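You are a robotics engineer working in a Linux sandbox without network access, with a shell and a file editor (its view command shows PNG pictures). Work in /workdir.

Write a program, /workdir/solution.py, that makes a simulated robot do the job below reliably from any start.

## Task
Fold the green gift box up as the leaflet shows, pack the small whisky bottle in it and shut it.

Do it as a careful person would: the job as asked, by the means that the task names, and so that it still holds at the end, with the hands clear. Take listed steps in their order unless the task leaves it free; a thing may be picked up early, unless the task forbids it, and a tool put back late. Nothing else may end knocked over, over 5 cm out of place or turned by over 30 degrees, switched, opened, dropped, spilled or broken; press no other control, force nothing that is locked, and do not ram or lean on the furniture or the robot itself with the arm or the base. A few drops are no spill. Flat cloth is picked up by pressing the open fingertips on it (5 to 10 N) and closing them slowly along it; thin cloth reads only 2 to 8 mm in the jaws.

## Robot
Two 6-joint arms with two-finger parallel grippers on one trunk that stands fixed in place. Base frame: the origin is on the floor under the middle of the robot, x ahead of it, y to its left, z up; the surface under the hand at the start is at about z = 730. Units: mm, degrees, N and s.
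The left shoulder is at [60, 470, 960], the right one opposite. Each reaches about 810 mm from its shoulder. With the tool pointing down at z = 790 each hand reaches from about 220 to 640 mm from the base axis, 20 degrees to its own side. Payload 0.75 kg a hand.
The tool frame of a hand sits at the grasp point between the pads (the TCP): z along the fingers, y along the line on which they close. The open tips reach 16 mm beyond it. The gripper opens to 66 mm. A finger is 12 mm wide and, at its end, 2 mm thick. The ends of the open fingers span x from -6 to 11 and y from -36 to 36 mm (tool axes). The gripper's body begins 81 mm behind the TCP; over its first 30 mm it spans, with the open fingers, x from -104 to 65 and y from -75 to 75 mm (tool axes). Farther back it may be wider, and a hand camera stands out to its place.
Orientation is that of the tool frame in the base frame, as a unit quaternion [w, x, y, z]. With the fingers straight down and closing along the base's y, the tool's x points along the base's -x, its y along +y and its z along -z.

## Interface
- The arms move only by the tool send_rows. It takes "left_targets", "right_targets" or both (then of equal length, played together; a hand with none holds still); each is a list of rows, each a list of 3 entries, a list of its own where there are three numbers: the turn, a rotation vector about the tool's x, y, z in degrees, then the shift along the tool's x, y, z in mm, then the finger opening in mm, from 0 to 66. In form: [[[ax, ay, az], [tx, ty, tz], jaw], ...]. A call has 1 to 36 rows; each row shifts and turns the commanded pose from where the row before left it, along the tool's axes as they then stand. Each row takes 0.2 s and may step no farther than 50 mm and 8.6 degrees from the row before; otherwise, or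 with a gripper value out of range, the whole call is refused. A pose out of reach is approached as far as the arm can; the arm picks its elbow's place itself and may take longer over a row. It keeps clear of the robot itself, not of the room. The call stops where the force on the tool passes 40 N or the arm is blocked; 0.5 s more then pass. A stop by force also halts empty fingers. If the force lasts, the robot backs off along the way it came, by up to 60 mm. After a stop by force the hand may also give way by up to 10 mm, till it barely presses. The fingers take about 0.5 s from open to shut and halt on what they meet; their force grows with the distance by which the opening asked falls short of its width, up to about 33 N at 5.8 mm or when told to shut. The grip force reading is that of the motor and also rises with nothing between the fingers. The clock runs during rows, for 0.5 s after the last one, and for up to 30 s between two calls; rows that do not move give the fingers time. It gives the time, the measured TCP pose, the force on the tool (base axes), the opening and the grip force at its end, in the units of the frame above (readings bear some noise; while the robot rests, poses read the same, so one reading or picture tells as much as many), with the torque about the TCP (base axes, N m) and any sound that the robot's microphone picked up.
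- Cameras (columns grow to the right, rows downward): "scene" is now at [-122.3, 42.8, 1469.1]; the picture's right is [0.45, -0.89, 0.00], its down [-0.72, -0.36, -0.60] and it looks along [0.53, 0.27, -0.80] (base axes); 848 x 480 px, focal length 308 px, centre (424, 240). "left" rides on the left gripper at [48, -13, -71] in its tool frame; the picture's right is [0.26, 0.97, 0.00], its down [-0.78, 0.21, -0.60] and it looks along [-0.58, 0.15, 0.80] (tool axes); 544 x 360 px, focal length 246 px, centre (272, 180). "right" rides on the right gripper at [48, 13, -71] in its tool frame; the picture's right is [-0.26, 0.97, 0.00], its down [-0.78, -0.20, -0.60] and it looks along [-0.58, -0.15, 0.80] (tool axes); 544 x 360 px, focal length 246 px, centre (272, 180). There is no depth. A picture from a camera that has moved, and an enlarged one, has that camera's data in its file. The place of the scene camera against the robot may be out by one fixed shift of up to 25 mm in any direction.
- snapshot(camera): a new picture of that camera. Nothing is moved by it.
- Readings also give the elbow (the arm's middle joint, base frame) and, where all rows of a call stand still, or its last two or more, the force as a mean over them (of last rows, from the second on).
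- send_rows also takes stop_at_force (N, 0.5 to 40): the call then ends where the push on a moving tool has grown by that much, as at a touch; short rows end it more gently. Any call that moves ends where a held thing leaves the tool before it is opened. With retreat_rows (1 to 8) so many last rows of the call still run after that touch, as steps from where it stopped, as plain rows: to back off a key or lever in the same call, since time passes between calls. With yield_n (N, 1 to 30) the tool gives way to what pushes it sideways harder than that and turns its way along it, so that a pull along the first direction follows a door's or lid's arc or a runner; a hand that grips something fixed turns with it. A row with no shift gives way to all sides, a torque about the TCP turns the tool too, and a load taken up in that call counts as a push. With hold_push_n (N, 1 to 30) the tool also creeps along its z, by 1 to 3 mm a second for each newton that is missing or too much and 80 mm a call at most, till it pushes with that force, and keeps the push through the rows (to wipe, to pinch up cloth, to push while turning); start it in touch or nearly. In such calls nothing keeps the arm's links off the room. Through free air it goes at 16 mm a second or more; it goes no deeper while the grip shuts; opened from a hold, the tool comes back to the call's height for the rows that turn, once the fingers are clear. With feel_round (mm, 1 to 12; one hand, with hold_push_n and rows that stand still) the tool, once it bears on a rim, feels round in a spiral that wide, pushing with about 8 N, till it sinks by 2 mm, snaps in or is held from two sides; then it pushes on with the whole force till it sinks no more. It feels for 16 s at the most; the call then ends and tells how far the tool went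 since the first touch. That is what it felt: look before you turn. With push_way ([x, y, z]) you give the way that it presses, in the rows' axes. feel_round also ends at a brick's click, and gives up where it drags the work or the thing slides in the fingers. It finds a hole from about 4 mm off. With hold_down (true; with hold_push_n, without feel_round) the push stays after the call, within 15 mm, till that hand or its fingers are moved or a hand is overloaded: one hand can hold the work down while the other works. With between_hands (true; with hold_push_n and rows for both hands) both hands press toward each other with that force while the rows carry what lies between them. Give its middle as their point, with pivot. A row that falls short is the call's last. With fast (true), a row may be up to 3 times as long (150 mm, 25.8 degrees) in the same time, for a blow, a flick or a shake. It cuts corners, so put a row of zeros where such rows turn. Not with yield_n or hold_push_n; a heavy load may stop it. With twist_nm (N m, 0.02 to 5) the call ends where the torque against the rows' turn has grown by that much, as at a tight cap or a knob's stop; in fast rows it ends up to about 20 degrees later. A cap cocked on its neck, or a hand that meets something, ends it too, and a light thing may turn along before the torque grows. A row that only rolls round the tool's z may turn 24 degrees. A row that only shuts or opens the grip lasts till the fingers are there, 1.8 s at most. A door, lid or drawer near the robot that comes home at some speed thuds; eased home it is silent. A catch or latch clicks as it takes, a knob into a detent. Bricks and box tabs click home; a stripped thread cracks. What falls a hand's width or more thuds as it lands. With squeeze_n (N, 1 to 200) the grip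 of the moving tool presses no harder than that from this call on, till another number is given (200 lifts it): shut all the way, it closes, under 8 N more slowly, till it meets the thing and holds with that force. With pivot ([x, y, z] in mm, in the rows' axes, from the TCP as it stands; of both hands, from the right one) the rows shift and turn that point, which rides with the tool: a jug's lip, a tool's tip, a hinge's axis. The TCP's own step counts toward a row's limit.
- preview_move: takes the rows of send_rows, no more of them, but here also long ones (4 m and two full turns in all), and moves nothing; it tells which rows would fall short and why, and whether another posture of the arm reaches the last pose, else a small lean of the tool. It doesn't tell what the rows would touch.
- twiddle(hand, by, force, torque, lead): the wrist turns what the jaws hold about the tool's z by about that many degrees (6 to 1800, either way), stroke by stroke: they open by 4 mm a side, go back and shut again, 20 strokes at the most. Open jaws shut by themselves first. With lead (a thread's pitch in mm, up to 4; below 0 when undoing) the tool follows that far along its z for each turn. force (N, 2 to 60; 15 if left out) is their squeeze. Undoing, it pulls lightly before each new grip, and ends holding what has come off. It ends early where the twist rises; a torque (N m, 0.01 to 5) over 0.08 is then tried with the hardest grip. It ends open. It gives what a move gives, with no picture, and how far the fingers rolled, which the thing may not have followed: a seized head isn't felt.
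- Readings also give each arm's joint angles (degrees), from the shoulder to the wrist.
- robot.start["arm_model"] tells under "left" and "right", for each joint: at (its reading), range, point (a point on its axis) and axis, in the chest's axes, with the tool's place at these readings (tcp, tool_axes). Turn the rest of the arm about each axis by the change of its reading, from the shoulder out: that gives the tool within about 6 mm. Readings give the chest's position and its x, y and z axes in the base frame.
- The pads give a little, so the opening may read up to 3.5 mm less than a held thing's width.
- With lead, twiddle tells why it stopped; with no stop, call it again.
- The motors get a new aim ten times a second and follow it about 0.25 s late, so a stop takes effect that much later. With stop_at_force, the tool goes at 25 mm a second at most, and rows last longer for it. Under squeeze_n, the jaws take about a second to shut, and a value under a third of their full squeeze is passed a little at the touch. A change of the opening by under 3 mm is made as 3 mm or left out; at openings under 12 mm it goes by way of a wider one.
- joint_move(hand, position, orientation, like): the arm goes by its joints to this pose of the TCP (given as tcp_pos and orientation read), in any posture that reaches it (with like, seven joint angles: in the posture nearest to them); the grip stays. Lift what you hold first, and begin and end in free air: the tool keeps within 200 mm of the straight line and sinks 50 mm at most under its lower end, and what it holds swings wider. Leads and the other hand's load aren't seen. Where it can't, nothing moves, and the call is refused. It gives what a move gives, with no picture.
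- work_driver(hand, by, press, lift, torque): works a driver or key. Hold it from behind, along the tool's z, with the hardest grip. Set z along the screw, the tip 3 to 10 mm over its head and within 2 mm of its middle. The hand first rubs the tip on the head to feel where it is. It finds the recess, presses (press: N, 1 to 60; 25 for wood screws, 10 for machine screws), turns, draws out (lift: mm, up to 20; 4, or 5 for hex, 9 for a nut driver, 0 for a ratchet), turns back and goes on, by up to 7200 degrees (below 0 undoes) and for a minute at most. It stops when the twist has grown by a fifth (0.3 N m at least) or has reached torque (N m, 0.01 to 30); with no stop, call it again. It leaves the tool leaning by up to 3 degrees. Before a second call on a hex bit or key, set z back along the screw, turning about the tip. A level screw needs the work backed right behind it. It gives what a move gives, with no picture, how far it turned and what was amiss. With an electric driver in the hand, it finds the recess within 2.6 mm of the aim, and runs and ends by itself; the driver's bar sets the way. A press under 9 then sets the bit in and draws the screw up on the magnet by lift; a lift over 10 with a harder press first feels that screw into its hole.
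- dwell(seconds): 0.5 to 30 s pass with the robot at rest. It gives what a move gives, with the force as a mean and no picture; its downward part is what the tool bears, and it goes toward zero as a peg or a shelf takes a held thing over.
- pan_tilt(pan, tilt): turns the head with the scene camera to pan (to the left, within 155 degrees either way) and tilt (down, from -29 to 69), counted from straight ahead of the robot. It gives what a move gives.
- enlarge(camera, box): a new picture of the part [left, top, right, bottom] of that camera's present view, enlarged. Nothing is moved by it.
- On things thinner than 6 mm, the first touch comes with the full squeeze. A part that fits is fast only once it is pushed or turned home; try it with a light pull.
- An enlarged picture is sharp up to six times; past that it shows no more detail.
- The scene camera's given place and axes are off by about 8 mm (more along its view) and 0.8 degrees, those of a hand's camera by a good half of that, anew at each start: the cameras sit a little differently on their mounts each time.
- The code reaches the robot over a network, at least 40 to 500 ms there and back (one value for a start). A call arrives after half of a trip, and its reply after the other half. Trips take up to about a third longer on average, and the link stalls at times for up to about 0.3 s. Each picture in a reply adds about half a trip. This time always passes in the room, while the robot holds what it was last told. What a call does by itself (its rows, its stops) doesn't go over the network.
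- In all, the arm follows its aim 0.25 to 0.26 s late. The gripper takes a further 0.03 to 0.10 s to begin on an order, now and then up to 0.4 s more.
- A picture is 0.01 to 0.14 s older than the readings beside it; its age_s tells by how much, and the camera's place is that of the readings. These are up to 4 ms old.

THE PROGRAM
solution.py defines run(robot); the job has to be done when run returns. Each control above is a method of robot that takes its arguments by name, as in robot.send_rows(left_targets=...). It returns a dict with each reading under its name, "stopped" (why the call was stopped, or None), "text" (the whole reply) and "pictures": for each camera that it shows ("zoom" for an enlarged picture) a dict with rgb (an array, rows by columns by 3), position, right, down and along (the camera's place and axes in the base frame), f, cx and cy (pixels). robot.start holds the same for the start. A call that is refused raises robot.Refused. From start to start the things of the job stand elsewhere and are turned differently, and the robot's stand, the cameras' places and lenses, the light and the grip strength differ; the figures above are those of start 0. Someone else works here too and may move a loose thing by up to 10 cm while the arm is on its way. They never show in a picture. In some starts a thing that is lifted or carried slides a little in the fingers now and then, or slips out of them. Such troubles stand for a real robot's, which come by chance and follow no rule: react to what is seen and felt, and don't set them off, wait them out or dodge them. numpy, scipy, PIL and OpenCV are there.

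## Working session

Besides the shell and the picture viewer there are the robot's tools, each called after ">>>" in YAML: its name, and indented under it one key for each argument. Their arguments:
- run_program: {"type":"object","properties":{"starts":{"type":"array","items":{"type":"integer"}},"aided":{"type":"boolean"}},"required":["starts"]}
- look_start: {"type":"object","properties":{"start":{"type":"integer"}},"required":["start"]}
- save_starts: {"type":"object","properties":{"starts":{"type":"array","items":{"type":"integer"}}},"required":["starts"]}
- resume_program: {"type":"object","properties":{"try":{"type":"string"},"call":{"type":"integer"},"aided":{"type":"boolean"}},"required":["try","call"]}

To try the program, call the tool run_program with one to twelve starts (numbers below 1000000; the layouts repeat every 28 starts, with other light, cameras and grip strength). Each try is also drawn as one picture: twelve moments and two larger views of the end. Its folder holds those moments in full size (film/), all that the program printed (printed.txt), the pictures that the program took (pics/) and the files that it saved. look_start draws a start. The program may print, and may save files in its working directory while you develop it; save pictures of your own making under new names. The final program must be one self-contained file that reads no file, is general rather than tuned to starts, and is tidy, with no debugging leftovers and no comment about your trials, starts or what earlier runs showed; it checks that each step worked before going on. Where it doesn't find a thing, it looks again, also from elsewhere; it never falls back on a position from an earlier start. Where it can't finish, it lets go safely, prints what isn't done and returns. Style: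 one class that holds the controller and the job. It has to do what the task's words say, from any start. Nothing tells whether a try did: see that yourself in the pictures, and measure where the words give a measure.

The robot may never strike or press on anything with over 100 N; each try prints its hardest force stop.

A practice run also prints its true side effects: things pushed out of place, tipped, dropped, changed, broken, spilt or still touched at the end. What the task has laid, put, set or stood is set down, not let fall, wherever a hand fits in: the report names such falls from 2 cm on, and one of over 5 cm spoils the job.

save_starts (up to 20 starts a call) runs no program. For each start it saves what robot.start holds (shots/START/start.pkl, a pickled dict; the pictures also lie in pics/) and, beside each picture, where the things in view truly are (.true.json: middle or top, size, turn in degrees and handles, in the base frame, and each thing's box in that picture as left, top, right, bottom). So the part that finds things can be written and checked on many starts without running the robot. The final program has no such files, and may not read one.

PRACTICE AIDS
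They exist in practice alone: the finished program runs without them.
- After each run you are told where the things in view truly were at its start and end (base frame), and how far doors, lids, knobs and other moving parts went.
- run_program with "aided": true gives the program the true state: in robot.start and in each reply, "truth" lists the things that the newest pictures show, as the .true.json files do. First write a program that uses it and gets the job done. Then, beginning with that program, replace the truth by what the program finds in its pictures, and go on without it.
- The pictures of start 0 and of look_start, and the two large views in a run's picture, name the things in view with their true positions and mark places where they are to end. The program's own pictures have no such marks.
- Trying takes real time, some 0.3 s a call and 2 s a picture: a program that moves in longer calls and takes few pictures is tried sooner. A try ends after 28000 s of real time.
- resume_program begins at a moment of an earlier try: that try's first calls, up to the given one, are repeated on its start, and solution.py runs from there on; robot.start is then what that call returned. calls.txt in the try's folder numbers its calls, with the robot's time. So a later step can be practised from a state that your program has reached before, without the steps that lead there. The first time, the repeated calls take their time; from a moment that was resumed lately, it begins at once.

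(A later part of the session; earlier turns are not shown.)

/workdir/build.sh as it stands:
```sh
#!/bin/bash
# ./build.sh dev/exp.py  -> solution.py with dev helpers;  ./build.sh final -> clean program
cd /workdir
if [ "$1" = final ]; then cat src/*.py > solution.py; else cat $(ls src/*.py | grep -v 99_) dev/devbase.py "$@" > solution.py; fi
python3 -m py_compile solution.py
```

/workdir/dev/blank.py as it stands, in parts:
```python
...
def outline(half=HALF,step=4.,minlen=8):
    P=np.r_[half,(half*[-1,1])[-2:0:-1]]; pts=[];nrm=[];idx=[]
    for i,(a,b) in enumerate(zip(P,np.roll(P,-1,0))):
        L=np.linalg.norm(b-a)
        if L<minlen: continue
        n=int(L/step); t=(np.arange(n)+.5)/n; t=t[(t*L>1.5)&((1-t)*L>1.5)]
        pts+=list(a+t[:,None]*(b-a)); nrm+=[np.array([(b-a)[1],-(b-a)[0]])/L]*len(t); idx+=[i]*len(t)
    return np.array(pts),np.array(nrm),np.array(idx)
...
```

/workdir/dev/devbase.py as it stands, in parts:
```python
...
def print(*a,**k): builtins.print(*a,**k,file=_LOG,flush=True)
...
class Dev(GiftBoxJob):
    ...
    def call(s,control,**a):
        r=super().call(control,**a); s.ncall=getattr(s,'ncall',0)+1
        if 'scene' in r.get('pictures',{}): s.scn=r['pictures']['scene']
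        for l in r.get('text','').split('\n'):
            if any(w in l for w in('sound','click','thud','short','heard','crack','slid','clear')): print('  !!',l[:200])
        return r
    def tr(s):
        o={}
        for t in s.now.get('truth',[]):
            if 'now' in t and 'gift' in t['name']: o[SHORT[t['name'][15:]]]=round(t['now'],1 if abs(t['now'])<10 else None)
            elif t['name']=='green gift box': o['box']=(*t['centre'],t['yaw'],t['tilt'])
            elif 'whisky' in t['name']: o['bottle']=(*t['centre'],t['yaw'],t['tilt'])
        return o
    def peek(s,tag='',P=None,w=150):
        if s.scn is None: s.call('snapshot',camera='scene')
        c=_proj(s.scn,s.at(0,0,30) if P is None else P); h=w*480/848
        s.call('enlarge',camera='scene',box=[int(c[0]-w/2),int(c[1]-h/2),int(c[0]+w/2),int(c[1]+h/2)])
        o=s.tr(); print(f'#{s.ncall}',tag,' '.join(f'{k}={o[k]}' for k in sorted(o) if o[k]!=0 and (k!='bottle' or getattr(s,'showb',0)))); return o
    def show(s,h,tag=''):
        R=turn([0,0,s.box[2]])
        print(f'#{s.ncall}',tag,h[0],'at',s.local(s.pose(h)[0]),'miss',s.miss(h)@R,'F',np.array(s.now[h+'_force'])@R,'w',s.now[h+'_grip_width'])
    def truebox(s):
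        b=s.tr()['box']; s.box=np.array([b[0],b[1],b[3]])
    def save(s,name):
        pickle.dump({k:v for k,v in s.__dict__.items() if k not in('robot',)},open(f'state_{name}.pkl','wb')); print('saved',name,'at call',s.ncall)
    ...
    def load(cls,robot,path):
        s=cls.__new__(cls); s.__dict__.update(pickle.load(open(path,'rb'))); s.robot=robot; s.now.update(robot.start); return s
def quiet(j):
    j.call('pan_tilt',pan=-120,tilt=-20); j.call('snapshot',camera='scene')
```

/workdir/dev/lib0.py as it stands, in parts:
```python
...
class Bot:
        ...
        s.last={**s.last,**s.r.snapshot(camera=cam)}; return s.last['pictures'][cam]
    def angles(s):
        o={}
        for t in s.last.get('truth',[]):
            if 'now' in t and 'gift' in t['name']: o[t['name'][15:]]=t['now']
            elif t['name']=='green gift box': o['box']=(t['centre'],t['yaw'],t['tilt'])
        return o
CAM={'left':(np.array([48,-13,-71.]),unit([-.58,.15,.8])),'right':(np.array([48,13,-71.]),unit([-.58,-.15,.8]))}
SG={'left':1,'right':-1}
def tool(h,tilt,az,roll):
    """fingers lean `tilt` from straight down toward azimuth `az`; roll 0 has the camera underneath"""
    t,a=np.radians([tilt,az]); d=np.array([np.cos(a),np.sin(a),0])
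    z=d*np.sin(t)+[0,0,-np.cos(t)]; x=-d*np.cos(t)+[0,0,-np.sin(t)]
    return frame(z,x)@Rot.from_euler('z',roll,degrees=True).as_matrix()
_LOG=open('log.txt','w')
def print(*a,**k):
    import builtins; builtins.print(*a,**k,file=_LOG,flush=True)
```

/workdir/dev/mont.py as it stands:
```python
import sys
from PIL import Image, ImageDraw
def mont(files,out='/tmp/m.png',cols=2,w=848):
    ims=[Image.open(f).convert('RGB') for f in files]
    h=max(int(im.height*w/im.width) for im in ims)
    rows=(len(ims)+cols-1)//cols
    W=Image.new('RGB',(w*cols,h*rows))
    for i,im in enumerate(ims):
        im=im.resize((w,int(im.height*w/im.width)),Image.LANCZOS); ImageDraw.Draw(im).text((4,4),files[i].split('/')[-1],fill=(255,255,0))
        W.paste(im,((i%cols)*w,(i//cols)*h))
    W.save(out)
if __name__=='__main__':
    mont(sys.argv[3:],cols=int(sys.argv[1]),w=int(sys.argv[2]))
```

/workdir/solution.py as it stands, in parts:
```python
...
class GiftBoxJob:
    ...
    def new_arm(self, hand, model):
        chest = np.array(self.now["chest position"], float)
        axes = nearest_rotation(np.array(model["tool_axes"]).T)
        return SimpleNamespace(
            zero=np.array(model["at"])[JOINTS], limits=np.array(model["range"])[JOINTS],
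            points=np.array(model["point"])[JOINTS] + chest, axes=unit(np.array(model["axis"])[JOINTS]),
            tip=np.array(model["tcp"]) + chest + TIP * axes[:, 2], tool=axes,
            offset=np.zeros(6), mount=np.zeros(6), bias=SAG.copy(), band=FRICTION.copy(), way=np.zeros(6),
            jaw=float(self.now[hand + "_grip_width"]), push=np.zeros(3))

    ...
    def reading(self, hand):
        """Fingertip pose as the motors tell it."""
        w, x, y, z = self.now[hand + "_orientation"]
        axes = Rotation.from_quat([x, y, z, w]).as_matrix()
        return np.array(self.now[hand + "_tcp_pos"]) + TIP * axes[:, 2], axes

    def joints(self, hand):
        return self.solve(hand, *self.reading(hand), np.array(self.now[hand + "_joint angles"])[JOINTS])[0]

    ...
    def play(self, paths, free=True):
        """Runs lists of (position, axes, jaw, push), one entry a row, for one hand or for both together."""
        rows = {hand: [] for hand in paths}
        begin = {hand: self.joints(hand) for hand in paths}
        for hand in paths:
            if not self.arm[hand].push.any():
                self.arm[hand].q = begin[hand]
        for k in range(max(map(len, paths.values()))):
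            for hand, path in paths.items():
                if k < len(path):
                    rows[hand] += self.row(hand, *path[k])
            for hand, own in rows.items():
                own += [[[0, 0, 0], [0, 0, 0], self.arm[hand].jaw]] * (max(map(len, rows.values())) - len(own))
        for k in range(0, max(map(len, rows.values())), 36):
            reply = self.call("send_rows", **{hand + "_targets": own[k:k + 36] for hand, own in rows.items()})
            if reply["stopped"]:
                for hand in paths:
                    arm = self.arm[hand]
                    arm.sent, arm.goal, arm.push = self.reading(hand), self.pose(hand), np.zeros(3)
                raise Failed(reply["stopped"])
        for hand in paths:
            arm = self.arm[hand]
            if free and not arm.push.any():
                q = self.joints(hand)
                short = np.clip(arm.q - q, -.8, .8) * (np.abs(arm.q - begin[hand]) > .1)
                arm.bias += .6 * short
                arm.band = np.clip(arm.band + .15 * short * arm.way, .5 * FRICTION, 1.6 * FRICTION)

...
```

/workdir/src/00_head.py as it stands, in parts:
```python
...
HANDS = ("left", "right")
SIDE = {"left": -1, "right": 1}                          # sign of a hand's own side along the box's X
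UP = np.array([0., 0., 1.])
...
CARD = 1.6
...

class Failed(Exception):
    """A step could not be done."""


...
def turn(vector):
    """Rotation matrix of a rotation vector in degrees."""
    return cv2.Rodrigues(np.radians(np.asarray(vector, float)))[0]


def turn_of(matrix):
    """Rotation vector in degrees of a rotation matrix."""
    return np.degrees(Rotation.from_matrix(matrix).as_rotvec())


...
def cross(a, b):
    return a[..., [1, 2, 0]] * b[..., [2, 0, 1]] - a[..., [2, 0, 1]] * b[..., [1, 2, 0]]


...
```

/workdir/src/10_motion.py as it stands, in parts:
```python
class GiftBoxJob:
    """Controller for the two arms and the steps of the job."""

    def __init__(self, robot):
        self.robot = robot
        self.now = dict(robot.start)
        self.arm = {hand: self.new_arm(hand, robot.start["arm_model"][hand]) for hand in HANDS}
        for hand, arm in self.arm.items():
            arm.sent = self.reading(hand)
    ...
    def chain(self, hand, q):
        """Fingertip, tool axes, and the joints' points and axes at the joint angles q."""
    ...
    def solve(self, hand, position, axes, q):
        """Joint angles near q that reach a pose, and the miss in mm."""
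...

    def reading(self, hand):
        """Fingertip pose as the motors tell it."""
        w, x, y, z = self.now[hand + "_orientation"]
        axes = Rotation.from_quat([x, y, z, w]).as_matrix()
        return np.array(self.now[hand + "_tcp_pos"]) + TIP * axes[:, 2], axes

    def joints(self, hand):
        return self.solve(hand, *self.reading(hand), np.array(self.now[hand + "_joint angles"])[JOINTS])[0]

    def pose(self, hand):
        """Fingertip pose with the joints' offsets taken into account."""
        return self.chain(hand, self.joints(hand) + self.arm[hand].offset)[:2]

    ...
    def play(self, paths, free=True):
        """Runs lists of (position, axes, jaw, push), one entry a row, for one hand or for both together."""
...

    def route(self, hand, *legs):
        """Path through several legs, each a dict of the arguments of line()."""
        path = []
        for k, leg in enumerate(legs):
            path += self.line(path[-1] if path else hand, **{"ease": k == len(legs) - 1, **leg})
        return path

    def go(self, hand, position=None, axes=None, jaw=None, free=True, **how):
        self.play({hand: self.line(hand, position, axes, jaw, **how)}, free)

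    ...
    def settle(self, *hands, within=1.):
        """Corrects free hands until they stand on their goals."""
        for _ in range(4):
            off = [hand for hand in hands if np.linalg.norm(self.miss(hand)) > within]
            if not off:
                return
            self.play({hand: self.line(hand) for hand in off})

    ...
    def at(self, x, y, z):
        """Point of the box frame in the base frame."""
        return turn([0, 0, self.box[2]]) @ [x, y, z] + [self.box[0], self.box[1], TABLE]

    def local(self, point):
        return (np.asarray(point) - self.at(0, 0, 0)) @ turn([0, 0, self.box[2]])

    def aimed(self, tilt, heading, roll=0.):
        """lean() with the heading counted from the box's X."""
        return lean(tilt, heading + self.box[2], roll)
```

View /tmp/m.png

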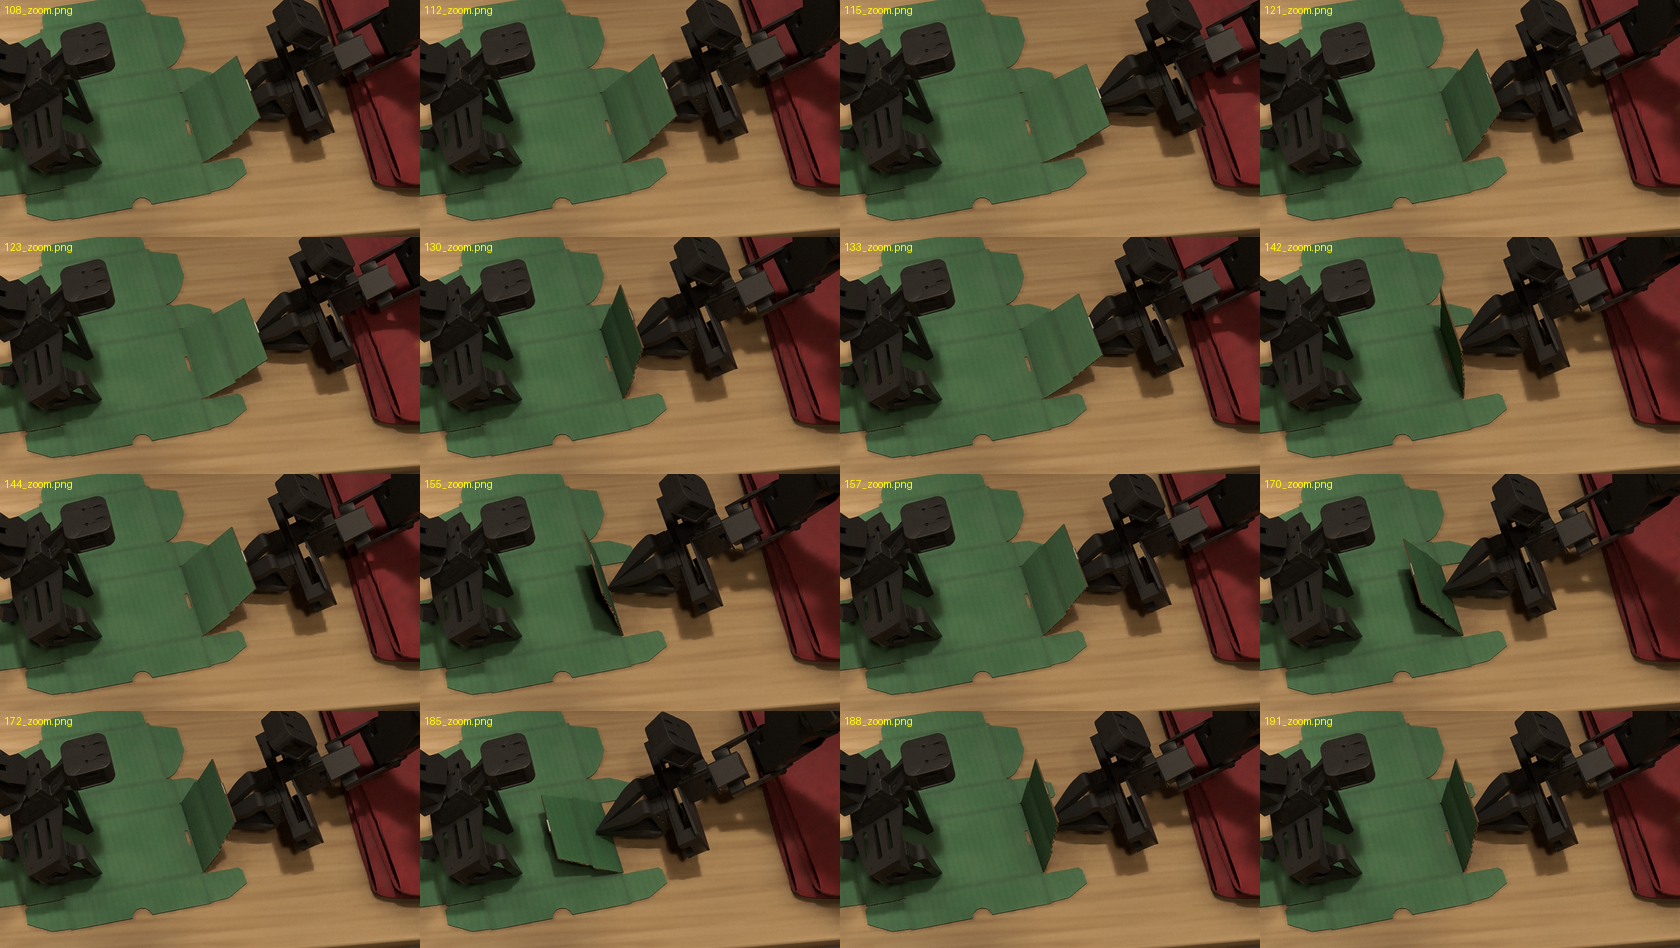

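```bash
cd /workdir
python3 - <<'EOF'
import json,glob,numpy as np,pickle
acc={}
for f in sorted(glob.glob('shots/*/pics/*.true.json')):
    T={t['name']:t for t in json.load(open(f))['things']}
    if 'green gift box' not in T: continue
    b=T['green gift box']; y=np.radians(b['yaw']); R=np.array([[np.cos(y),-np.sin(y)],[np.sin(y),np.cos(y)]])
    for n,t in T.items():
        if 'pivot' in t and 'gift' in n: acc.setdefault(n[15:],[]).append(np.r_[(np.array(t['pivot'][:2])-b['centre'][:2])@R,(np.array(t['centre'][:2])-b['centre'][:2])@R])
for n,v in acc.items(): print(n,len(v),np.mean(v,0).round(1))
s=pickle.load(open('shots/15/start.pkl','rb')); print(s['arm_model']['right'])
for k in range(28):
    T={t['name']:t for f in glob.glob(f'shots/{k}/pics/*.true.json') for t in json.load(open(f))['things']}
    g=lambda n:(T[n]['centre'][:2],T[n]['yaw']) if n in T else None
    print(k,g('green gift box'),g('small whisky bottle'),g('end post'),g('brass finial'),g('folded red t-shirt'))
EOF
```

```text
right inner wall 78 [ 1.277e+02 -2.000e-01  1.480e+02 -1.000e-01]
right wall top 84 [ 1.228e+02 -2.000e-01  1.253e+02 -1.000e-01]
right outer wall 90 [ 8.080e+01 -1.000e-01  1.019e+02 -2.000e-01]
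right front ear 75 [ 78.3 -72.7  99.9 -70.4]
right back ear 81 [ 78.5  72.2 100.   70.2]
front wall 78 [ -0.1 -51.1  -0.1 -71.7]
left inner wall 69 [-1.276e+02  1.000e-01 -1.481e+02  4.000e-01]
left back ear 63 [-78.3  72.5 -99.7  70.7]
left wall top 66 [-122.8    0.2 -125.2    0.2]
left outer wall 81 [ -80.8    0.  -101.9    0.3]
back wall 87 [ 0.1 50.9  0.  71.9]
left lid wing 45 [-72.5 142.1 -87.5 145.4]
right lid wing 72 [ 72.7 141.7  87.6 145.1]
left front ear 66 [-78.6 -72.4 -99.9 -70.1]
lid 69 [0.000e+00 9.290e+01 1.000e-01 1.427e+02]
tuck flap 42 [1.000e-01 1.923e+02 3.000e-01 2.104e+02]
{'at': [53.23, 22.57, 0.0, 69.51, 0.08, 89.37, 52.79], 'range': [[-175.0, 175.0], [-104.0, 70.0], [0.0, 0.0], [2.0, 178.0], [-175.0, 175.0], [-105.0, 126.0], [-175.0, 175.0]], 'point': [[60.0, -470.0, -48.1], [60.0, -470.0, 0.0], [60.0, -470.0, 0.0], [161.8, -333.7, 254.2], [281.5, -173.6, 246.9], [341.3, -93.5, 243.2], [339.6, -95.6, 138.5]], 'axis': [[0.0, 0.0, 1.0], [-0.8011, 0.5985, 0.0], [0.0, 0.0, 0.0], [-0.8011, 0.5985, 0.0], [0.5982, 0.8006, -0.0364], [-0.8011, 0.5986, 0.0013], [-0.0163, -0.0195, -0.9997]], 'slides': [False, False, False, False, False, False, False], 'tcp': [338.1, -97.4, 43.6], 'tool_axes': [[-0.9999, -0.0067, 0.0156], [-0.007, 0.9998, -0.0194], [-0.0155, -0.0195, -0.9997]]}
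0 ([355.0, -67.0], -60.0) ([421.0, 194.0], 76.0) None None None
1 ([388.0, -128.0], -101.0) ([384.0, 184.0], 12.0) None None ([402.0, -514.0], -89.0)
2 ([421.0, -174.0], -109.0) ([451.0, 124.0], 140.0) None None None
3 ([417.0, -8.0], 163.0) ([400.0, 302.0], 77.0) None None None
4 ([329.0, -105.0], -72.0) ([407.0, 124.0], -108.0) ([446.0, 305.0], 90.0) None None
5 ([359.0, -151.0], -101.0) ([374.0, 157.0], 89.0) None None None
6 ([323.0, -31.0], 147.0) ([423.0, 132.0], 97.0) ([446.0, 435.0], 90.0) None None
7 ([394.0, -163.0], -25.0) ([400.0, 105.0], 4.0) None None None
8 ([353.0, -3.0], 168.0) ([360.0, 205.0], 161.0) None None None
9 ([315.0, 14.0], 29.0) ([399.0, 293.0], 137.0) None None None
10 ([414.0, -186.0], -112.0) ([459.0, 105.0], 29.0) None None None
11 ([328.0, -4.0], -115.0) ([357.0, 220.0], -96.0) ([446.0, 485.0], 90.0) ([263.0, 430.0], 90.0) None
12 ([342.0, -49.0], -142.0) ([422.0, 120.0], -96.0) ([446.0, 385.0], 90.0) ([263.0, 330.0], 90.0) None
13 ([378.0, -26.0], 146.0) ([433.0, 203.0], -125.0) ([496.0, 405.0], 90.0) ([313.0, 430.0], 90.0) None
14 ([403.0, -52.0], -167.0) ([463.0, 115.0], -65.0) None None None
15 ([382.0, -50.0], -83.0) ([469.0, 257.0], 32.0) ([496.0, 405.0], 90.0) None None
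16 ([386.0, -105.0], -133.0) ([476.0, 121.0], -13.0) None None None
17 ([391.0, -46.0], 157.0) ([408.0, 114.0], 30.0) None None None
18 ([377.0, 49.0], -51.0) ([440.0, 269.0], 50.0) ([496.0, 535.0], 90.0) ([313.0, 550.0], 90.0) None
19 ([386.0, -105.0], 157.0) ([426.0, 165.0], 41.0) None None ([469.0, -509.0], -91.0)
20 ([341.0, -32.0], -108.0) ([409.0, 181.0], 42.0) ([496.0, 405.0], 90.0) ([313.0, 430.0], 90.0) None
21 ([348.0, -166.0], -125.0) ([363.0, 33.0], 7.0) None None None
22 ([371.0, 53.0], 41.0) ([411.0, 267.0], 150.0) ([446.0, 485.0], 90.0) ([263.0, 430.0], 90.0) None
23 ([386.0, -81.0], -123.0) ([355.0, 120.0], -29.0) None None None
24 ([354.0, -158.0], -100.0) ([384.0, 145.0], 61.0) None None None
25 ([347.0, -29.0], 175.0) ([361.0, 208.0], 83.0) ([446.0, 405.0], 90.0) None None
26 ([465.0, -133.0], -179.0) ([488.0, 171.0], 177.0) None ([363.0, 330.0], 90.0) None
27 ([431.0, -166.0], 26.0) ([455.0, 108.0], 71.0) None None None
```

```bash
cd /workdir && python3 - <<'EOF'
import re
h=open('src/00_head.py').read()
h=h.replace('''

class Failed(Exception):''','''

# Panels of the blank: the panel that each hangs on, the middle of its crease, and its outline when flat.
PANELS = {
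    "floor": (None, (0, 0), [(80.8, -51), (80.8, 51)]),
    "front": ("floor", (0, -51), [(0, -81.4), (7.8, -84.6), (11, -92.4), (78.4, -92.4), (78.4, -51)]),
    "back": ("floor", (0, 51), [(78.4, 51), (78.4, 93)]),
    "lid": ("back", (0, 93), [(72.6, 93), (72.6, 192.3)]),
    "tuck": ("lid", (0, 192.3), [(67.8, 192.3), (67.8, 206), (65.5, 216), (57, 225.5), (46, 228.7)])}
PANELS = {name: (parent, crease, half + [(-x, y) for x, y in half[::-1] if x])
          for name, (parent, crease, half) in PANELS.items()}
PANELS.update({
    f"{hand} {name}": (parent.format(hand), (side * crease[0], crease[1]), [(side * x, y) for x, y in outline[::side]])
    for hand, side in SIDE.items() for name, (parent, crease, outline) in {
        "front ear": ("front", (78.4, -72.5), [(78.4, -91), (100.5, -89.5), (124.5, -75), (124.5, -56), (121, -52.5),
                                               (78.4, -52.5)]),
        "back ear": ("back", (78.4, 72.5), [(78.4, 52.5), (121, 52.5), (124.5, 56), (124.5, 75), (100.5, 89.5),
                                            (78.4, 91)]),
        "outer": ("floor", (80.8, 0), [(80.8, -51), (122.8, -51), (122.8, 51), (80.8, 51)]),
        "top": ("{} outer", (122.8, 0), [(122.8, -48.5), (127.7, -48.2), (127.7, 48.2), (122.8, 48.5)]),
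        "inner": ("{} top", (127.7, 0), [(127.7, -48.2), (167, -45.5), (167, 45.5), (127.7, 48.2)]),
        "wing": ("lid", (72.6, 142), [(72.6, 95), (81, 98), (90.5, 108), (105.3, 135.5), (105.3, 175.5),
                                      (72.6, 187)])}.items()})


class Failed(Exception):''')
h=h.replace('''class GiftBoxJob:''','''def fold(angles):
    """Turn and shift that take each panel from the flat blank to its place at these crease angles."""
    places = {}
    for name, (parent, (x, y), _) in PANELS.items():
        rot, shift = places.get(parent, (np.eye(3), np.zeros(3)))
        if parent:
            crease, outward = np.array([x, y, CARD / 2]), np.array([np.sign(x), 0 if x else np.sign(y), 0])
            bend = turn(cross(outward, UP) * angles.get(name, 0.))
            rot, shift = rot @ bend, shift + rot @ (crease - bend @ crease)
        places[name] = rot, shift
    return places


class GiftBoxJob:''')
open('src/00_head.py','w').write(h)
m=open('src/10_motion.py').read()
m=m.replace('''    def reading(self, hand):''','''    def posture(self, hand, position, axes):
        """Joint angles that reach a pose with the elbow up and the wrist bent forward, or None."""
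        arm = self.arm[hand]
        wrist = position - 216 * axes[:, 2] - arm.points[1]
        span = min(np.linalg.norm(wrist) / 606, .98)
        sink = np.degrees(np.arctan2(-wrist[2], np.hypot(*wrist[:2])))
        q = np.array([np.degrees(np.arctan2(wrist[1], wrist[0])), 90 + sink - np.degrees(np.arccos(span)),
                      2 * np.degrees(np.arccos(span)), 0, 0, 0])
        _, tool, _, spins = self.chain(hand, q)
        forearm = np.c_[spins[3], spins[4], cross(spins[3], spins[4])]
        along = axes[:, 2] @ forearm
        q[3:5] = np.degrees([np.arctan2(along[1], -along[2]), np.arccos(np.clip(along[0], -1, 1))])
        q[5] = turn_of(self.chain(hand, q)[1].T @ axes)[2]
        q, miss = self.solve(hand, position, axes, np.clip(q, *arm.limits.T))
        return q if miss < 1 and (np.abs(q[[3, 5]]) < 172).all() else None

    def reading(self, hand):''')
m=m.replace('''    def route(self, hand, *legs):''','''    def swing(self, hand, position, axes, jaw=None):
        """Path through free air along which the joints turn evenly, so that the wrist never meets its stops."""
        arm = self.arm[hand]
        begin, end = self.joints(hand) + arm.offset, self.posture(hand, position, axes)
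        if end is None:
            raise Failed(f"the {hand} hand cannot reach {np.round(position)}")
        count = int(max(np.abs(end - begin).max() / 7, np.linalg.norm(position - arm.goal[0]) / 35)) + 1
        parts = np.r_[np.arange(1, count) / count, 1 - .45 / count, 1 - .15 / count, 1]
        path = []
        for f in parts:
            tip, tool = self.chain(hand, begin + f * (end - begin))[:2]
            tip[2] = max(tip[2], arm.goal[0][2] + f * (position[2] - arm.goal[0][2]))
            path.append((tip, tool, arm.jaw if jaw is None else jaw, np.zeros(3)))
        return path

    def route(self, hand, *legs):''')
open('src/10_motion.py','w').write(m)
EOF
cat > dev/off.py <<'EOF'
# offline access to the controller
import pickle,glob,types,numpy as np
exec(''.join(open(f).read() for f in sorted(glob.glob('/workdir/src/*.py')) if '99_' not in f))
np.set_printoptions(precision=1,suppress=True,linewidth=200)
def offline(n=15):
    r=types.SimpleNamespace(start=pickle.load(open(f'/workdir/shots/{n}/start.pkl','rb')))
    return GiftBoxJob(r)
EOF
python3 - <<'EOF'
exec(open('/workdir/dev/off.py').read())
j=offline(); j.box=np.array([400,0,-90.])
for h in HANDS:
    print(j.joints(h), j.posture(h,*j.pose(h)))
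for P,a in (((40,-70,5),(20,90,90)),((40,-70,5),(20,90,-90)),((60,80,10),(55,180,0)),((140,0,5),(20,180,90)),((140,0,5),(20,180,-90)),((80,150,5),(20,180,90)),((80,150,5),(20,180,-90)),((40,70,25),(45,-120,0)),((40,70,25),(45,-120,180))):
    print(P,a,j.posture('right',j.at(*P),j.aimed(*a)),j.aimed(*a)[:,0])
rs=np.random.RandomState(0);bad=0
for i in range(300):
    q=rs.uniform([0,10,30,-150,10,-160],[80,65,120,150,110,160]); p,a=j.chain('right',q)[:2]; s=j.posture('right',p,a); bad+=s is None or abs(s-q).max()>.5
print(bad)
EOF
```

```text
[36.7 10.7 90.   0.  80.7 36.4] [36.7 10.7 90.   0.  80.7 36.4]
[53.2 22.6 69.5  0.1 89.4 52.7] [53.2 22.6 69.5  0.1 89.4 52.7]
(40, -70, 5) (20, 90, 90) None [-0.  1. -0.]
(40, -70, 5) (20, 90, -90) [ 65.5  43.3  88.5 -27.2  43.   -5.4] [-0. -1. -0.]
(60, 80, 10) (55, 180, 0) [  29.1   54.5   83.3   82.7   46.2 -125.5] [-0.  -0.6 -0.8]
(140, 0, 5) (20, 180, 90) [ 37.   37.  101.8  30.5  32.6  12.3] [-1.  0. -0.]
(140, 0, 5) (20, 180, -90) [  37.    37.   101.8   30.5   32.5 -167.7] [ 1. -0. -0.]
(80, 150, 5) (20, 180, 90) [32.8 65.5 42.3 19.  62.3 25.4] [-1.  0. -0.]
(80, 150, 5) (20, 180, -90) [  32.9   65.5   42.4   18.9   62.2 -154.6] [ 1. -0. -0.]
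(40, 70, 25) (45, -120, 0) None [ 0.6 -0.4 -0.7]
(40, 70, 25) (45, -120, 180) None [-0.6  0.4  0.7]
0
```

```bash
cd /workdir && python3 - <<'EOF'
d=open('dev/devbase.py').read()
d=d.replace('''    def truebox(s):
        b=s.tr()['box']; s.box=np.array([b[0],b[1],b[3]])
''','''    def angles(s):
        return {t['name'][15:].replace(' wall top',' top').replace(' wall','').replace(' lid wing',' wing').replace(' flap',''):t['now'] for t in s.now.get('truth',[]) if 'now' in t and 'gift' in t['name']}
    def truepose(s):
        a=s.angles(); pl=fold(a); A=[];B=[]
        for t in s.now['truth']:
            if 'now' in t and 'gift' in t['name']:
                n=t['name'][15:].replace(' wall top',' top').replace(' wall','').replace(' lid wing',' wing').replace(' flap','')
                p=PANELS[n][0]; ok=True
                while p!='floor': ok&=p in a; p=PANELS[p][0]
                if ok: A.append((pl[n][0]@[*PANELS[n][1],.8]+pl[n][1])[:2]); B.append(t['pivot'][:2])
        A=np.array(A)@[1,1j];B=np.array(B)@[1,1j]
        y=np.angle(((B-B.mean())*(A-A.mean()).conj()).sum()); c=B.mean()-np.exp(1j*y)*A.mean()
        return np.array([c.real,c.imag,np.degrees(y)])
    def truebox(s):
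        s.box=s.truepose()+s.shift
''')
d=d.replace("o=s.tr(); print(f'#{s.ncall}',tag,","o=s.tr()\n        if 'box' in o: o['box']=str(s.truepose())+(f\" z{o['box'][2]} tilt{o['box'][4]}\" if o['box'][4] else '')\n        print(f'#{s.ncall}',tag,")
open('dev/devbase.py','w').write(d)
EOF
cat > dev/s15.py <<'EOF'
def setup15(robot):
    j=Dev(robot)
    j.arm['left'].offset=np.array([-1.12,-.19,.2,1.31,1.36,.2]); j.arm['right'].offset=np.array([.27,.11,-.1,1.03,-1.63,2.46])
    for h in HANDS: j.arm[h].goal=j.pose(h)
    j.box=np.array([384,-45.9,-82.73])
    j.call('pan_tilt',pan=-5,tilt=55)
    j.peek('start',w=200); j.shift=j.box-j.truepose()
    return j
L,R='left','right'
def hold(j,h,x,y,f=20,jaw=45,tilt=40,heading=None):
    ax=j.aimed(tilt,(0 if h==L else 180) if heading is None else heading,0)
    j.play({h:j.swing(h,j.at(x,y,70),ax,jaw)})
    j.go(h,j.at(x,y,14)); j.settle(h)
    j.go(h,j.at(x,y,1.6+6*np.sin(np.radians(tilt))),push=[0,0,-f],speed=4); j.show(h,'hold')
def pad(j,tilt,heading,roll,jaw):
    ax=j.aimed(tilt,heading,roll); yy=ax[:,1]*-np.sign(ax[2,1])
    return ax,yy*jaw/2
EOF
cat > dev/e10.py <<'EOF'
def run(robot):
    j=setup15(robot); at=j.at
    hold(j,L,25,22,22); j.peek('held',w=200); j.truebox(); j.save('h')
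    Rb=turn([0,0,j.box[2]]); X=40; jaw=40
    first=True
    for tilt,f,v in((20,3,3),(20,3,3),(20,5,3),(20,3,8),(30,4,3),(30,4,3),(10,4,4),(10,4,4)):
        ax,off=pad(j,tilt,90,-90,jaw); lift=1.6*np.sin(np.radians(tilt))
        P=lambda y,z: at(X,y,z+lift)-off
        E=lambda: j.local(j.pose(R)[0]+off)
        pk=lambda t: j.peek(f'{t} {E()}',at(20,-70,0),150)
        if first: j.play({R:j.swing(R,P(-98,60),ax,jaw)}); first=False
        j.go(R,P(-96.5,6),ax); j.settle(R)
        print('==',tilt,f,v)
        j.play({R:j.route(R,dict(position=P(-96,0),push=[0,0,-1.5],speed=3),dict(position=P(-92.4,0),push=Rb@[0,f,-1.0],speed=1.5),dict(push=Rb@[0,f,-.5]))}); pk('pushed')
        j.play({R:j.route(R,dict(position=P(-91.5,7),push=Rb@[0,f,0],speed=v,ease=False))}); o=pk('lifted')
        j.go(R,P(-100,8),speed=5,free=False); pk('off'); j.truebox()
        if o.get('F',0)>4:
            j.play({R:j.route(R,dict(position=P(-100,14)),dict(position=P(-84,14)),dict(position=P(-84,1.6),push=[0,0,-2],speed=4),dict(position=P(-84,14),speed=6),dict(position=P(-100,14)))},free=False); pk('flat')
    quiet(j)
EOF
./build.sh dev/s15.py dev/e10.py
```

```text
(no output)
```

>>> run_program:
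  starts: [15]
  aided: true

```text
start 15: the program crashed; ended at 3 s after 3 calls; force stops 0; side effects: none; picture: runs/016_start15/film.png
truly, at the start (base frame, mm): green gift box middle [382.0, -50.0, 731.0], turned -83.0 degrees; small whisky bottle middle [469.0, 257.0, 796.0], turned 32.0 degrees; green gift box inside top [386.0, -50.0, 732.0], turned -83.0 degrees; green gift box front wall middle [311.0, -58.0, 731.0], turned to 0.0 degrees (shut 90.0, open 0.0); green gift box right front ear middle [324.0, -158.0, 731.0], turned to -0.0 degrees (shut 90.0, open 0.0); green gift box right outer wall middle [394.0, -152.0, 731.0], turned to -0.0 degrees (shut 90.0, open 0.0); green gift box right wall top middle [397.0, -175.0, 731.0], turned to 0.0 degrees (shut 90.0, open 0.0); green gift box left inner wall middle [366.0, 97.0, 731.0], turned to 0.0 degrees (shut 90.0, open 0.0); green gift box right inner wall middle [399.0, -197.0, 731.0], turned to 0.0 degrees (shut 90.0, open 0.0); green gift box back wall middle [454.0, -42.0, 731.0], turned to -0.0 degrees (shut 90.0, open 0.0); green gift box left wall top middle [368.0, 74.0, 731.0], turned to 0.0 degrees (shut 90.0, open 0.0); green gift box left front ear middle [301.0, 41.0, 731.0], turned to -0.0 degrees (shut 90.0, open 0.0); green gift box right back ear middle [464.0, -142.0, 731.0], turned to 0.0 degrees (shut 90.0, open 0.0); green gift box left outer wall middle [371.0, 51.0, 731.0], turned to -0.0 degrees (shut 90.0, open 0.0); end post middle [496.0, 405.0, 753.0], turned 90.0 degrees; green gift box left back ear middle [441.0, 57.0, 731.0], turned to 0.0 degrees (shut 90.0, open 0.0)
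truly, at the end (base frame, mm): green gift box middle [382.0, -50.0, 731.0], turned -83.0 degrees; small whisky bottle middle [469.0, 257.0, 796.0], turned 32.0 degrees; green gift box inside top [386.0, -50.0, 732.0], turned -83.0 degrees; green gift box front wall middle [311.0, -58.0, 731.0], turned to 0.0 degrees (shut 90.0, open 0.0); green gift box right front ear middle [324.0, -158.0, 731.0], turned to -0.0 degrees (shut 90.0, open 0.0); green gift box right outer wall middle [394.0, -152.0, 731.0], turned to -0.0 degrees (shut 90.0, open 0.0); green gift box right wall top middle [397.0, -175.0, 731.0], turned to 0.0 degrees (shut 90.0, open 0.0); green gift box left inner wall middle [366.0, 97.0, 731.0], turned to 0.0 degrees (shut 90.0, open 0.0); green gift box right inner wall middle [399.0, -197.0, 731.0], turned to 0.0 degrees (shut 90.0, open 0.0); green gift box back wall middle [454.0, -42.0, 731.0], turned to -0.0 degrees (shut 90.0, open 0.0); green gift box left wall top middle [368.0, 74.0, 731.0], turned to 0.0 degrees (shut 90.0, open 0.0); green gift box left front ear middle [301.0, 41.0, 731.0], turned to -0.0 degrees (shut 90.0, open 0.0); green gift box right back ear middle [464.0, -142.0, 731.0], turned to 0.0 degrees (shut 90.0, open 0.0); green gift box left outer wall middle [371.0, 51.0, 731.0], turned to -0.0 degrees (shut 90.0, open 0.0); end post middle [496.0, 405.0, 753.0], turned 90.0 degrees; green gift box left back ear middle [441.0, 57.0, 731.0], turned to 0.0 degrees (shut 90.0, open 0.0)
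truly, parts that move: green gift box front wall turns from 90 (shut) to 0 (open) degrees: 0 at the start, 0 to 0 on the way, 0 at the end; green gift box right front ear turns from 90 (shut) to 0 (open) degrees: -0 at the start, -0 to -0 on the way, -0 at the end; green gift box right outer wall turns from 90 (shut) to 0 (open) degrees: -0 at the start, -0 to -0 on the way, -0 at the end; green gift box right wall top turns from 90 (shut) to 0 (open) degrees: 0 at the start, 0 to 0 on the way, 0 at the end; green gift box left inner wall turns from 90 (shut) to 0 (open) degrees: 0 at the start, 0 to 0 on the way, 0 at the end; green gift box right inner wall turns from 90 (shut) to 0 (open) degrees: 0 at the start, 0 to 0 on the way, 0 at the end; green gift box back wall turns from 90 (shut) to 0 (open) degrees: -0 at the start, -0 to -0 on the way, -0 at the end; green gift box left wall top turns from 90 (shut) to 0 (open) degrees: 0 at the start, 0 to 0 on the way, 0 at the end
Traceback (most recent call last):
  File "solution.py", line 367, in run
    j=setup15(robot); at=j.at
  File "solution.py", line 355, in setup15
    j.peek('start',w=200); j.shift=j.box-j.truepose()
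    ~~~~~~^^^^^^^^^^^^^^^
  File "solution.py", line 322, in peek
    if 'box' in o: o['box']=str(s.truepose())+(f" z{o['box'][2]} tilt{o['box'][4]}" if o['box'][4] else '')
                                ~~~~~~~~~~^^
  File "solution.py", line 330, in truepose
    a=s.angles(); pl=fold(a); A=[];B=[]
                     ^^^^
NameError: name 'fold' is not defined. Did you mean: 'hold'?
```

```bash
cd /workdir && ./ll; rm -f /tmp/m.png; python3 dev/mont.py 3 560 $(ls $(ls -d runs/* | tail -1)/pics/*zoom.png | head -8 | tail -6)
```

```text
(no output)
```

View /tmp/m.png

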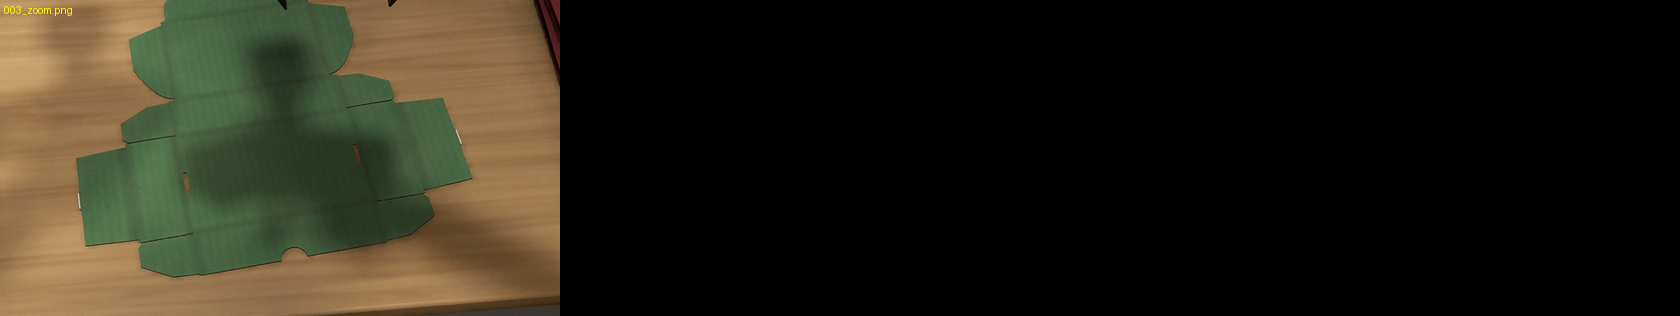

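```bash
cd /workdir && grep -n "class GiftBoxJob" src/*.py && python3 - <<'EOF'
h=open('src/00_head.py').read()
h=h.rstrip('\n')+'''


def fold(angles):
    """Turn and shift that take each panel from the flat blank to its place at these crease angles."""
    places = {}
    for name, (parent, (x, y), _) in PANELS.items():
        rot, shift = places.get(parent, (np.eye(3), np.zeros(3)))
        if parent:
            crease, outward = np.array([x, y, CARD / 2]), np.array([np.sign(x), 0 if x else np.sign(y), 0])
            bend = turn(cross(outward, UP) * angles.get(name, 0.))
            rot, shift = rot @ bend, shift + rot @ (crease - bend @ crease)
        places[name] = rot, shift
    return places


'''
open('src/00_head.py','w').write(h)
EOF
cat > dev/dry.py <<'EOF'
# dry run of solution.py on a kinematic mock; reports clearances.  usage: dry.py [start | runs/xxx/state_y.pkl]
import sys,os,pickle,json,glob,numpy as np,builtins
from scipy.spatial.transform import Rotation as Rot
arg=sys.argv[1] if len(sys.argv)>1 else '15'
os.makedirs('/tmp/dry',exist_ok=True); src=open('/workdir/solution.py').read()
arg=os.path.abspath(arg) if not arg.isdigit() else arg
os.chdir('/tmp/dry'); G={'__name__':'sol'}; exec(compile(src,'solution.py','exec'),G)
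sys.path.insert(0,'/workdir/dev'); from hand import *
class Mock:
    class Refused(Exception): pass
    def __init__(s):
        if arg.isdigit():
            s.start=pickle.load(open(f'/workdir/shots/{arg}/start.pkl','rb')); s.start['truth']=json.load(open(glob.glob(f'/workdir/shots/{arg}/pics/*scene.true.json')[0]))['things']; s.off={}
        else:
            st=pickle.load(open(arg,'rb')); s.start=dict(st['now']); s.start['pictures']={'scene':st['scn']}
        s.r=dict(s.start); s.n=0; s.t=0; s.pic=s.start['pictures']['scene']
        s.k=G['GiftBoxJob'].__new__(G['GiftBoxJob']); G['GiftBoxJob'].__init__(s.k,s)
        if not arg.isdigit():
            for h in s.k.arm: s.k.arm[h].sent=st['arm'][h].sent
        s.cmd={h:[a.sent[0]-16*a.sent[1][:,2],a.sent[1]] for h,a in s.k.arm.items()}; s.q={h:a.q for h,a in s.k.arm.items()}; s.jaw={h:s.r[h+'_grip_width'] for h in s.q}
    def rep(s,**k):
        s.n+=1; return {**s.r,'stopped':None,'text':'','pictures':{},**k}
    def send_rows(s,**a):
        n=max(len(v) for k,v in a.items() if k.endswith('targets')); assert n<=36; w={}
        for i in range(n):
            B={}
            for h in s.q:
                p,R=s.cmd[h]
                if h+'_targets' in a:
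                    r=a[h+'_targets'][i]; assert np.linalg.norm(r[0])<=8.6 and np.linalg.norm(r[1])<=50 and 0<=r[2]<=66
                    p=p+R@r[1]; R=R@Rot.from_rotvec(np.radians(r[0])).as_matrix(); s.cmd[h]=[p,R]; s.jaw[h]=r[2]
                    s.q[h],m=s.k.solve(h,p+16*R[:,2],R,s.q[h]); w['reach '+h]=min(w.get('reach '+h,9),5-m if m>1 else 9)
                    x=Rot.from_matrix(R).as_quat(); q=s.q[h]
                    s.r.update({h+'_tcp_pos':p.tolist(),h+'_orientation':[x[3],*x[:3]],h+'_grip_width':r[2],h+'_joint angles':[*q[:2],0,*q[2:]]})
                tip=p+16*R[:,2]; tip[2]=max(tip[2],730)
                B[h]=(tip,R,s.jaw[h],s.k.chain(h,s.q[h])[2])
            for k,v in clearances(B).items(): w[k]=min(w.get(k,999),v)
        s.t+=n*.2+.6
        bad={k:round(float(v)) for k,v in w.items() if v<8}
        if bad: builtins.print('call',s.n+1,bad)
        return s.rep()
    def snapshot(s,camera): return s.rep(pictures={camera:s.pic})
    def enlarge(s,camera,box): return s.rep(pictures={'zoom':s.pic})
    def pan_tilt(s,**k): return s.rep()
    def dwell(s,**k): return s.rep()
m=Mock(); G['run'](m); print('dry ok: calls',m.n,'time',round(m.t))
EOF
cat > dev/hand.py <<'EOF'
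import numpy as np
from scipy.spatial import cKDTree
def _box(x0,x1,y0,y1,z0,z1,st=9):
    g=[np.linspace(a,b,int(np.ceil((b-a)/st))+1) for a,b in((x0,x1),(y0,y1),(z0,z1))]; P=np.stack(np.meshgrid(*g),-1).reshape(-1,3)
    return P[((P==[x0,y0,z0])|(P==[x1,y1,z1])).any(1)]
BODY={h:np.r_[_box(-32,32,-75,75,-125,-97),_box(-35,30,-35,35,-216,-125),_box(32,65,s*13-15,s*13+15,-125,-85),_box(-104,-35,-22,22,-158,-112)] for h,s in(('left',-1),('right',1))}
def fingers(jaw,d0=0):
    P=[]
    for d in np.arange(d0,98,5.):
        w=min(6+d*.345,30); t=min(1.8+d*.345,26)
        for x in np.linspace(-w,w,int(w/4)+2):
            for y in(0,t): P+=[(x,jaw/2+y,-d),(x,-jaw/2-y,-d)]
    return np.array(P)
def cloud(h,tip,R,jaw,d0=0): return np.r_[fingers(jaw,d0),BODY[h]]@R.T+tip
def clearances(B):
    o={};C={}
    for h,(tip,R,jaw,pts) in B.items():
        C[h]=cloud(h,tip,R,jaw); b=BODY[h]@R.T+tip
        o['table '+h]=b[:,2].min()-730
        c=C[h]; o['plate '+h]=np.hypot(np.maximum(c[:,0]-187,0),np.maximum(np.maximum(c[:,2]-835,0),0)).min()
        o['tees '+h]=np.hypot(np.maximum(c[:,1]+TEE,0),np.maximum(c[:,2]-785,0)).min()
    o['hands']=cKDTree(C['left']).query(C['right'],distance_upper_bound=60)[0].min()
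    return o
TEE=270
EOF
./build.sh dev/s15.py dev/e10.py && python3 dev/dry.py 15
```

```text
src/10_motion.py:1:class GiftBoxJob:
call 20 {'hands': 1}
call 31 {'hands': 1}
call 40 {'hands': 5}
call 42 {'hands': 2}
call 53 {'hands': 1}
call 57 {'plate right': 0}
call 58 {'plate right': 0}
call 59 {'plate right': 0}
call 60 {'plate right': 0}
call 61 {'plate right': 0}
call 62 {'plate right': 0}
call 66 {'plate right': 0}
call 68 {'plate right': 0}
call 69 {'plate right': 0}
call 70 {'plate right': 0}
call 71 {'plate right': 0}
call 72 {'plate right': 0}
call 73 {'plate right': 0}
call 77 {'plate right': 0}
call 79 {'plate right': 1, 'hands': 3}
call 80 {'hands': 1}
call 82 {'hands': 1}
call 84 {'hands': 1}
call 86 {'hands': 2}
call 87 {'hands': 1}
call 89 {'hands': 1}
call 91 {'hands': 1}
dry ok: calls 94 time 75
```

```bash
cd /workdir && python3 - <<'EOF'
e=open('dev/e10.py').read()
e=e.replace("""    hold(j,L,25,22,22); j.peek('held',w=200); j.truebox(); j.save('h')
""","""    hold(j,L,0,20,8,jaw=60,tilt=30); j.peek('held',w=200); j.truebox()
    p=j.local(j.arm[L].goal[0]); j.box=np.array([405,0,-90.])
    j.go(L,at(*p),j.aimed(30,0,0),push=[0,0,-8],speed=8,spin=2); j.show(L,'dragged'); j.peek('dragged',w=200)
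    j.go(L,j.pose(L)[0]+[0,0,40],free=False); j.peek('up',w=200); j.truebox()
    hold(j,L,12,25,22,jaw=40); j.peek('held',w=200); j.truebox(); j.save('h')
""").replace("X=40; jaw=40","X=45; jaw=30")
open('dev/e10.py','w').write(e)
EOF
./build.sh dev/s15.py dev/e10.py && python3 dev/dry.py 15 | tail -5
```

```text
call 96 {'hands': 3}
call 99 {'hands': 3}
call 101 {'hands': 3}
call 103 {'hands': 3}
dry ok: calls 106 time 86
```

>>> run_program:
  starts: [15]
  aided: true

```text
start 15: the program ran to its end; ended at 112 s after 88 calls; force stops 0; side effects: gift box is still touched; picture: runs/017_start15/film.png
truly, at the start (base frame, mm): green gift box middle [382.0, -50.0, 731.0], turned -83.0 degrees; small whisky bottle middle [469.0, 257.0, 796.0], turned 32.0 degrees; green gift box inside top [386.0, -50.0, 732.0], turned -83.0 degrees; green gift box front wall middle [311.0, -58.0, 731.0], turned to 0.0 degrees (shut 90.0, open 0.0); green gift box right front ear middle [324.0, -158.0, 731.0], turned to -0.0 degrees (shut 90.0, open 0.0); green gift box right outer wall middle [394.0, -152.0, 731.0], turned to -0.0 degrees (shut 90.0, open 0.0); green gift box right wall top middle [397.0, -175.0, 731.0], turned to 0.0 degrees (shut 90.0, open 0.0); green gift box left inner wall middle [366.0, 97.0, 731.0], turned to 0.0 degrees (shut 90.0, open 0.0); green gift box right inner wall middle [399.0, -197.0, 731.0], turned to 0.0 degrees (shut 90.0, open 0.0); green gift box back wall middle [454.0, -42.0, 731.0], turned to -0.0 degrees (shut 90.0, open 0.0); green gift box left wall top middle [368.0, 74.0, 731.0], turned to 0.0 degrees (shut 90.0, open 0.0); green gift box left front ear middle [301.0, 41.0, 731.0], turned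 to -0.0 degrees (shut 90.0, open 0.0); green gift box right back ear middle [464.0, -142.0, 731.0], turned to 0.0 degrees (shut 90.0, open 0.0); green gift box left outer wall middle [371.0, 51.0, 731.0], turned to -0.0 degrees (shut 90.0, open 0.0); end post middle [496.0, 405.0, 753.0], turned 90.0 degrees; green gift box left back ear middle [441.0, 57.0, 731.0], turned to 0.0 degrees (shut 90.0, open 0.0)
truly, at the end (base frame, mm): green gift box middle [395.0, -14.0, 731.0], turned -88.0 degrees; small whisky bottle middle [469.0, 257.0, 796.0], turned 32.0 degrees; green gift box inside top [399.0, -14.0, 732.0], turned -88.0 degrees; green gift box back wall middle [467.0, -12.0, 731.0], turned to 0.0 degrees (shut 90.0, open 0.0); green gift box front wall middle [323.0, -17.0, 731.0], turned to 0.0 degrees (shut 90.0, open 0.0); green gift box right front ear middle [328.0, -117.0, 731.0], turned to 0.0 degrees (shut 90.0, open 0.0); green gift box left outer wall middle [391.0, 87.0, 731.0], turned to 0.1 degrees (shut 90.0, open 0.0); green gift box right outer wall middle [399.0, -116.0, 731.0], turned to 0.0 degrees (shut 90.0, open 0.0); green gift box left back ear middle [461.0, 88.0, 731.0], turned to 0.1 degrees (shut 90.0, open 0.0); green gift box right back ear middle [469.0, -111.0, 731.0], turned to 0.0 degrees (shut 90.0, open 0.0); green gift box lid middle [537.0, -9.0, 731.0], turned to -0.0 degrees (shut 90.0, open 0.0); green gift box right wall top middle [400.0, -140.0, 731.0], turned to -0.0 degrees (shut 90.0, open 0.0); green gift box left wall top middle [390.0, 111.0, 731.0], turned to -0.0 degrees (shut 90.0, open 0.0); green gift box right inner wall middle [401.0, -162.0, 731.0], turned to -0.0 degrees (shut 90.0, open 0.0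); green gift box left front ear middle [320.0, 83.0, 731.0], turned to 0.0 degrees (shut 90.0, open 0.0); green gift box left lid wing middle [537.0, 79.0, 731.0], turned to 0.0 degrees (shut 90.0, open 0.0)
truly, parts that move: green gift box front wall turns from 90 (shut) to 0 (open) degrees: 0 at the start, 0 to 6.8 on the way, 0 at the end; green gift box right front ear turns from 90 (shut) to 0 (open) degrees: -0 at the start, -0 to -0 on the way, 0 at the end; green gift box right outer wall turns from 90 (shut) to 0 (open) degrees: -0 at the start, -0 to -0 on the way, 0 at the end; green gift box right wall top turns from 90 (shut) to 0 (open) degrees: 0 at the start, 0 to 0 on the way, -0 at the end; green gift box left inner wall turns from 90 (shut) to 0 (open) degrees: 0 at the start, 0 to 0 on the way, -0 at the end; green gift box right inner wall turns from 90 (shut) to 0 (open) degrees: 0 at the start, 0 to 0 on the way, -0 at the end; green gift box back wall turns from 90 (shut) to 0 (open) degrees: -0 at the start, -0 to -0 on the way, 0 at the end; green gift box left wall top turns from 90 (shut) to 0 (open) degrees: 0 at the start, 0 to 0 on the way, -0 at the end
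```

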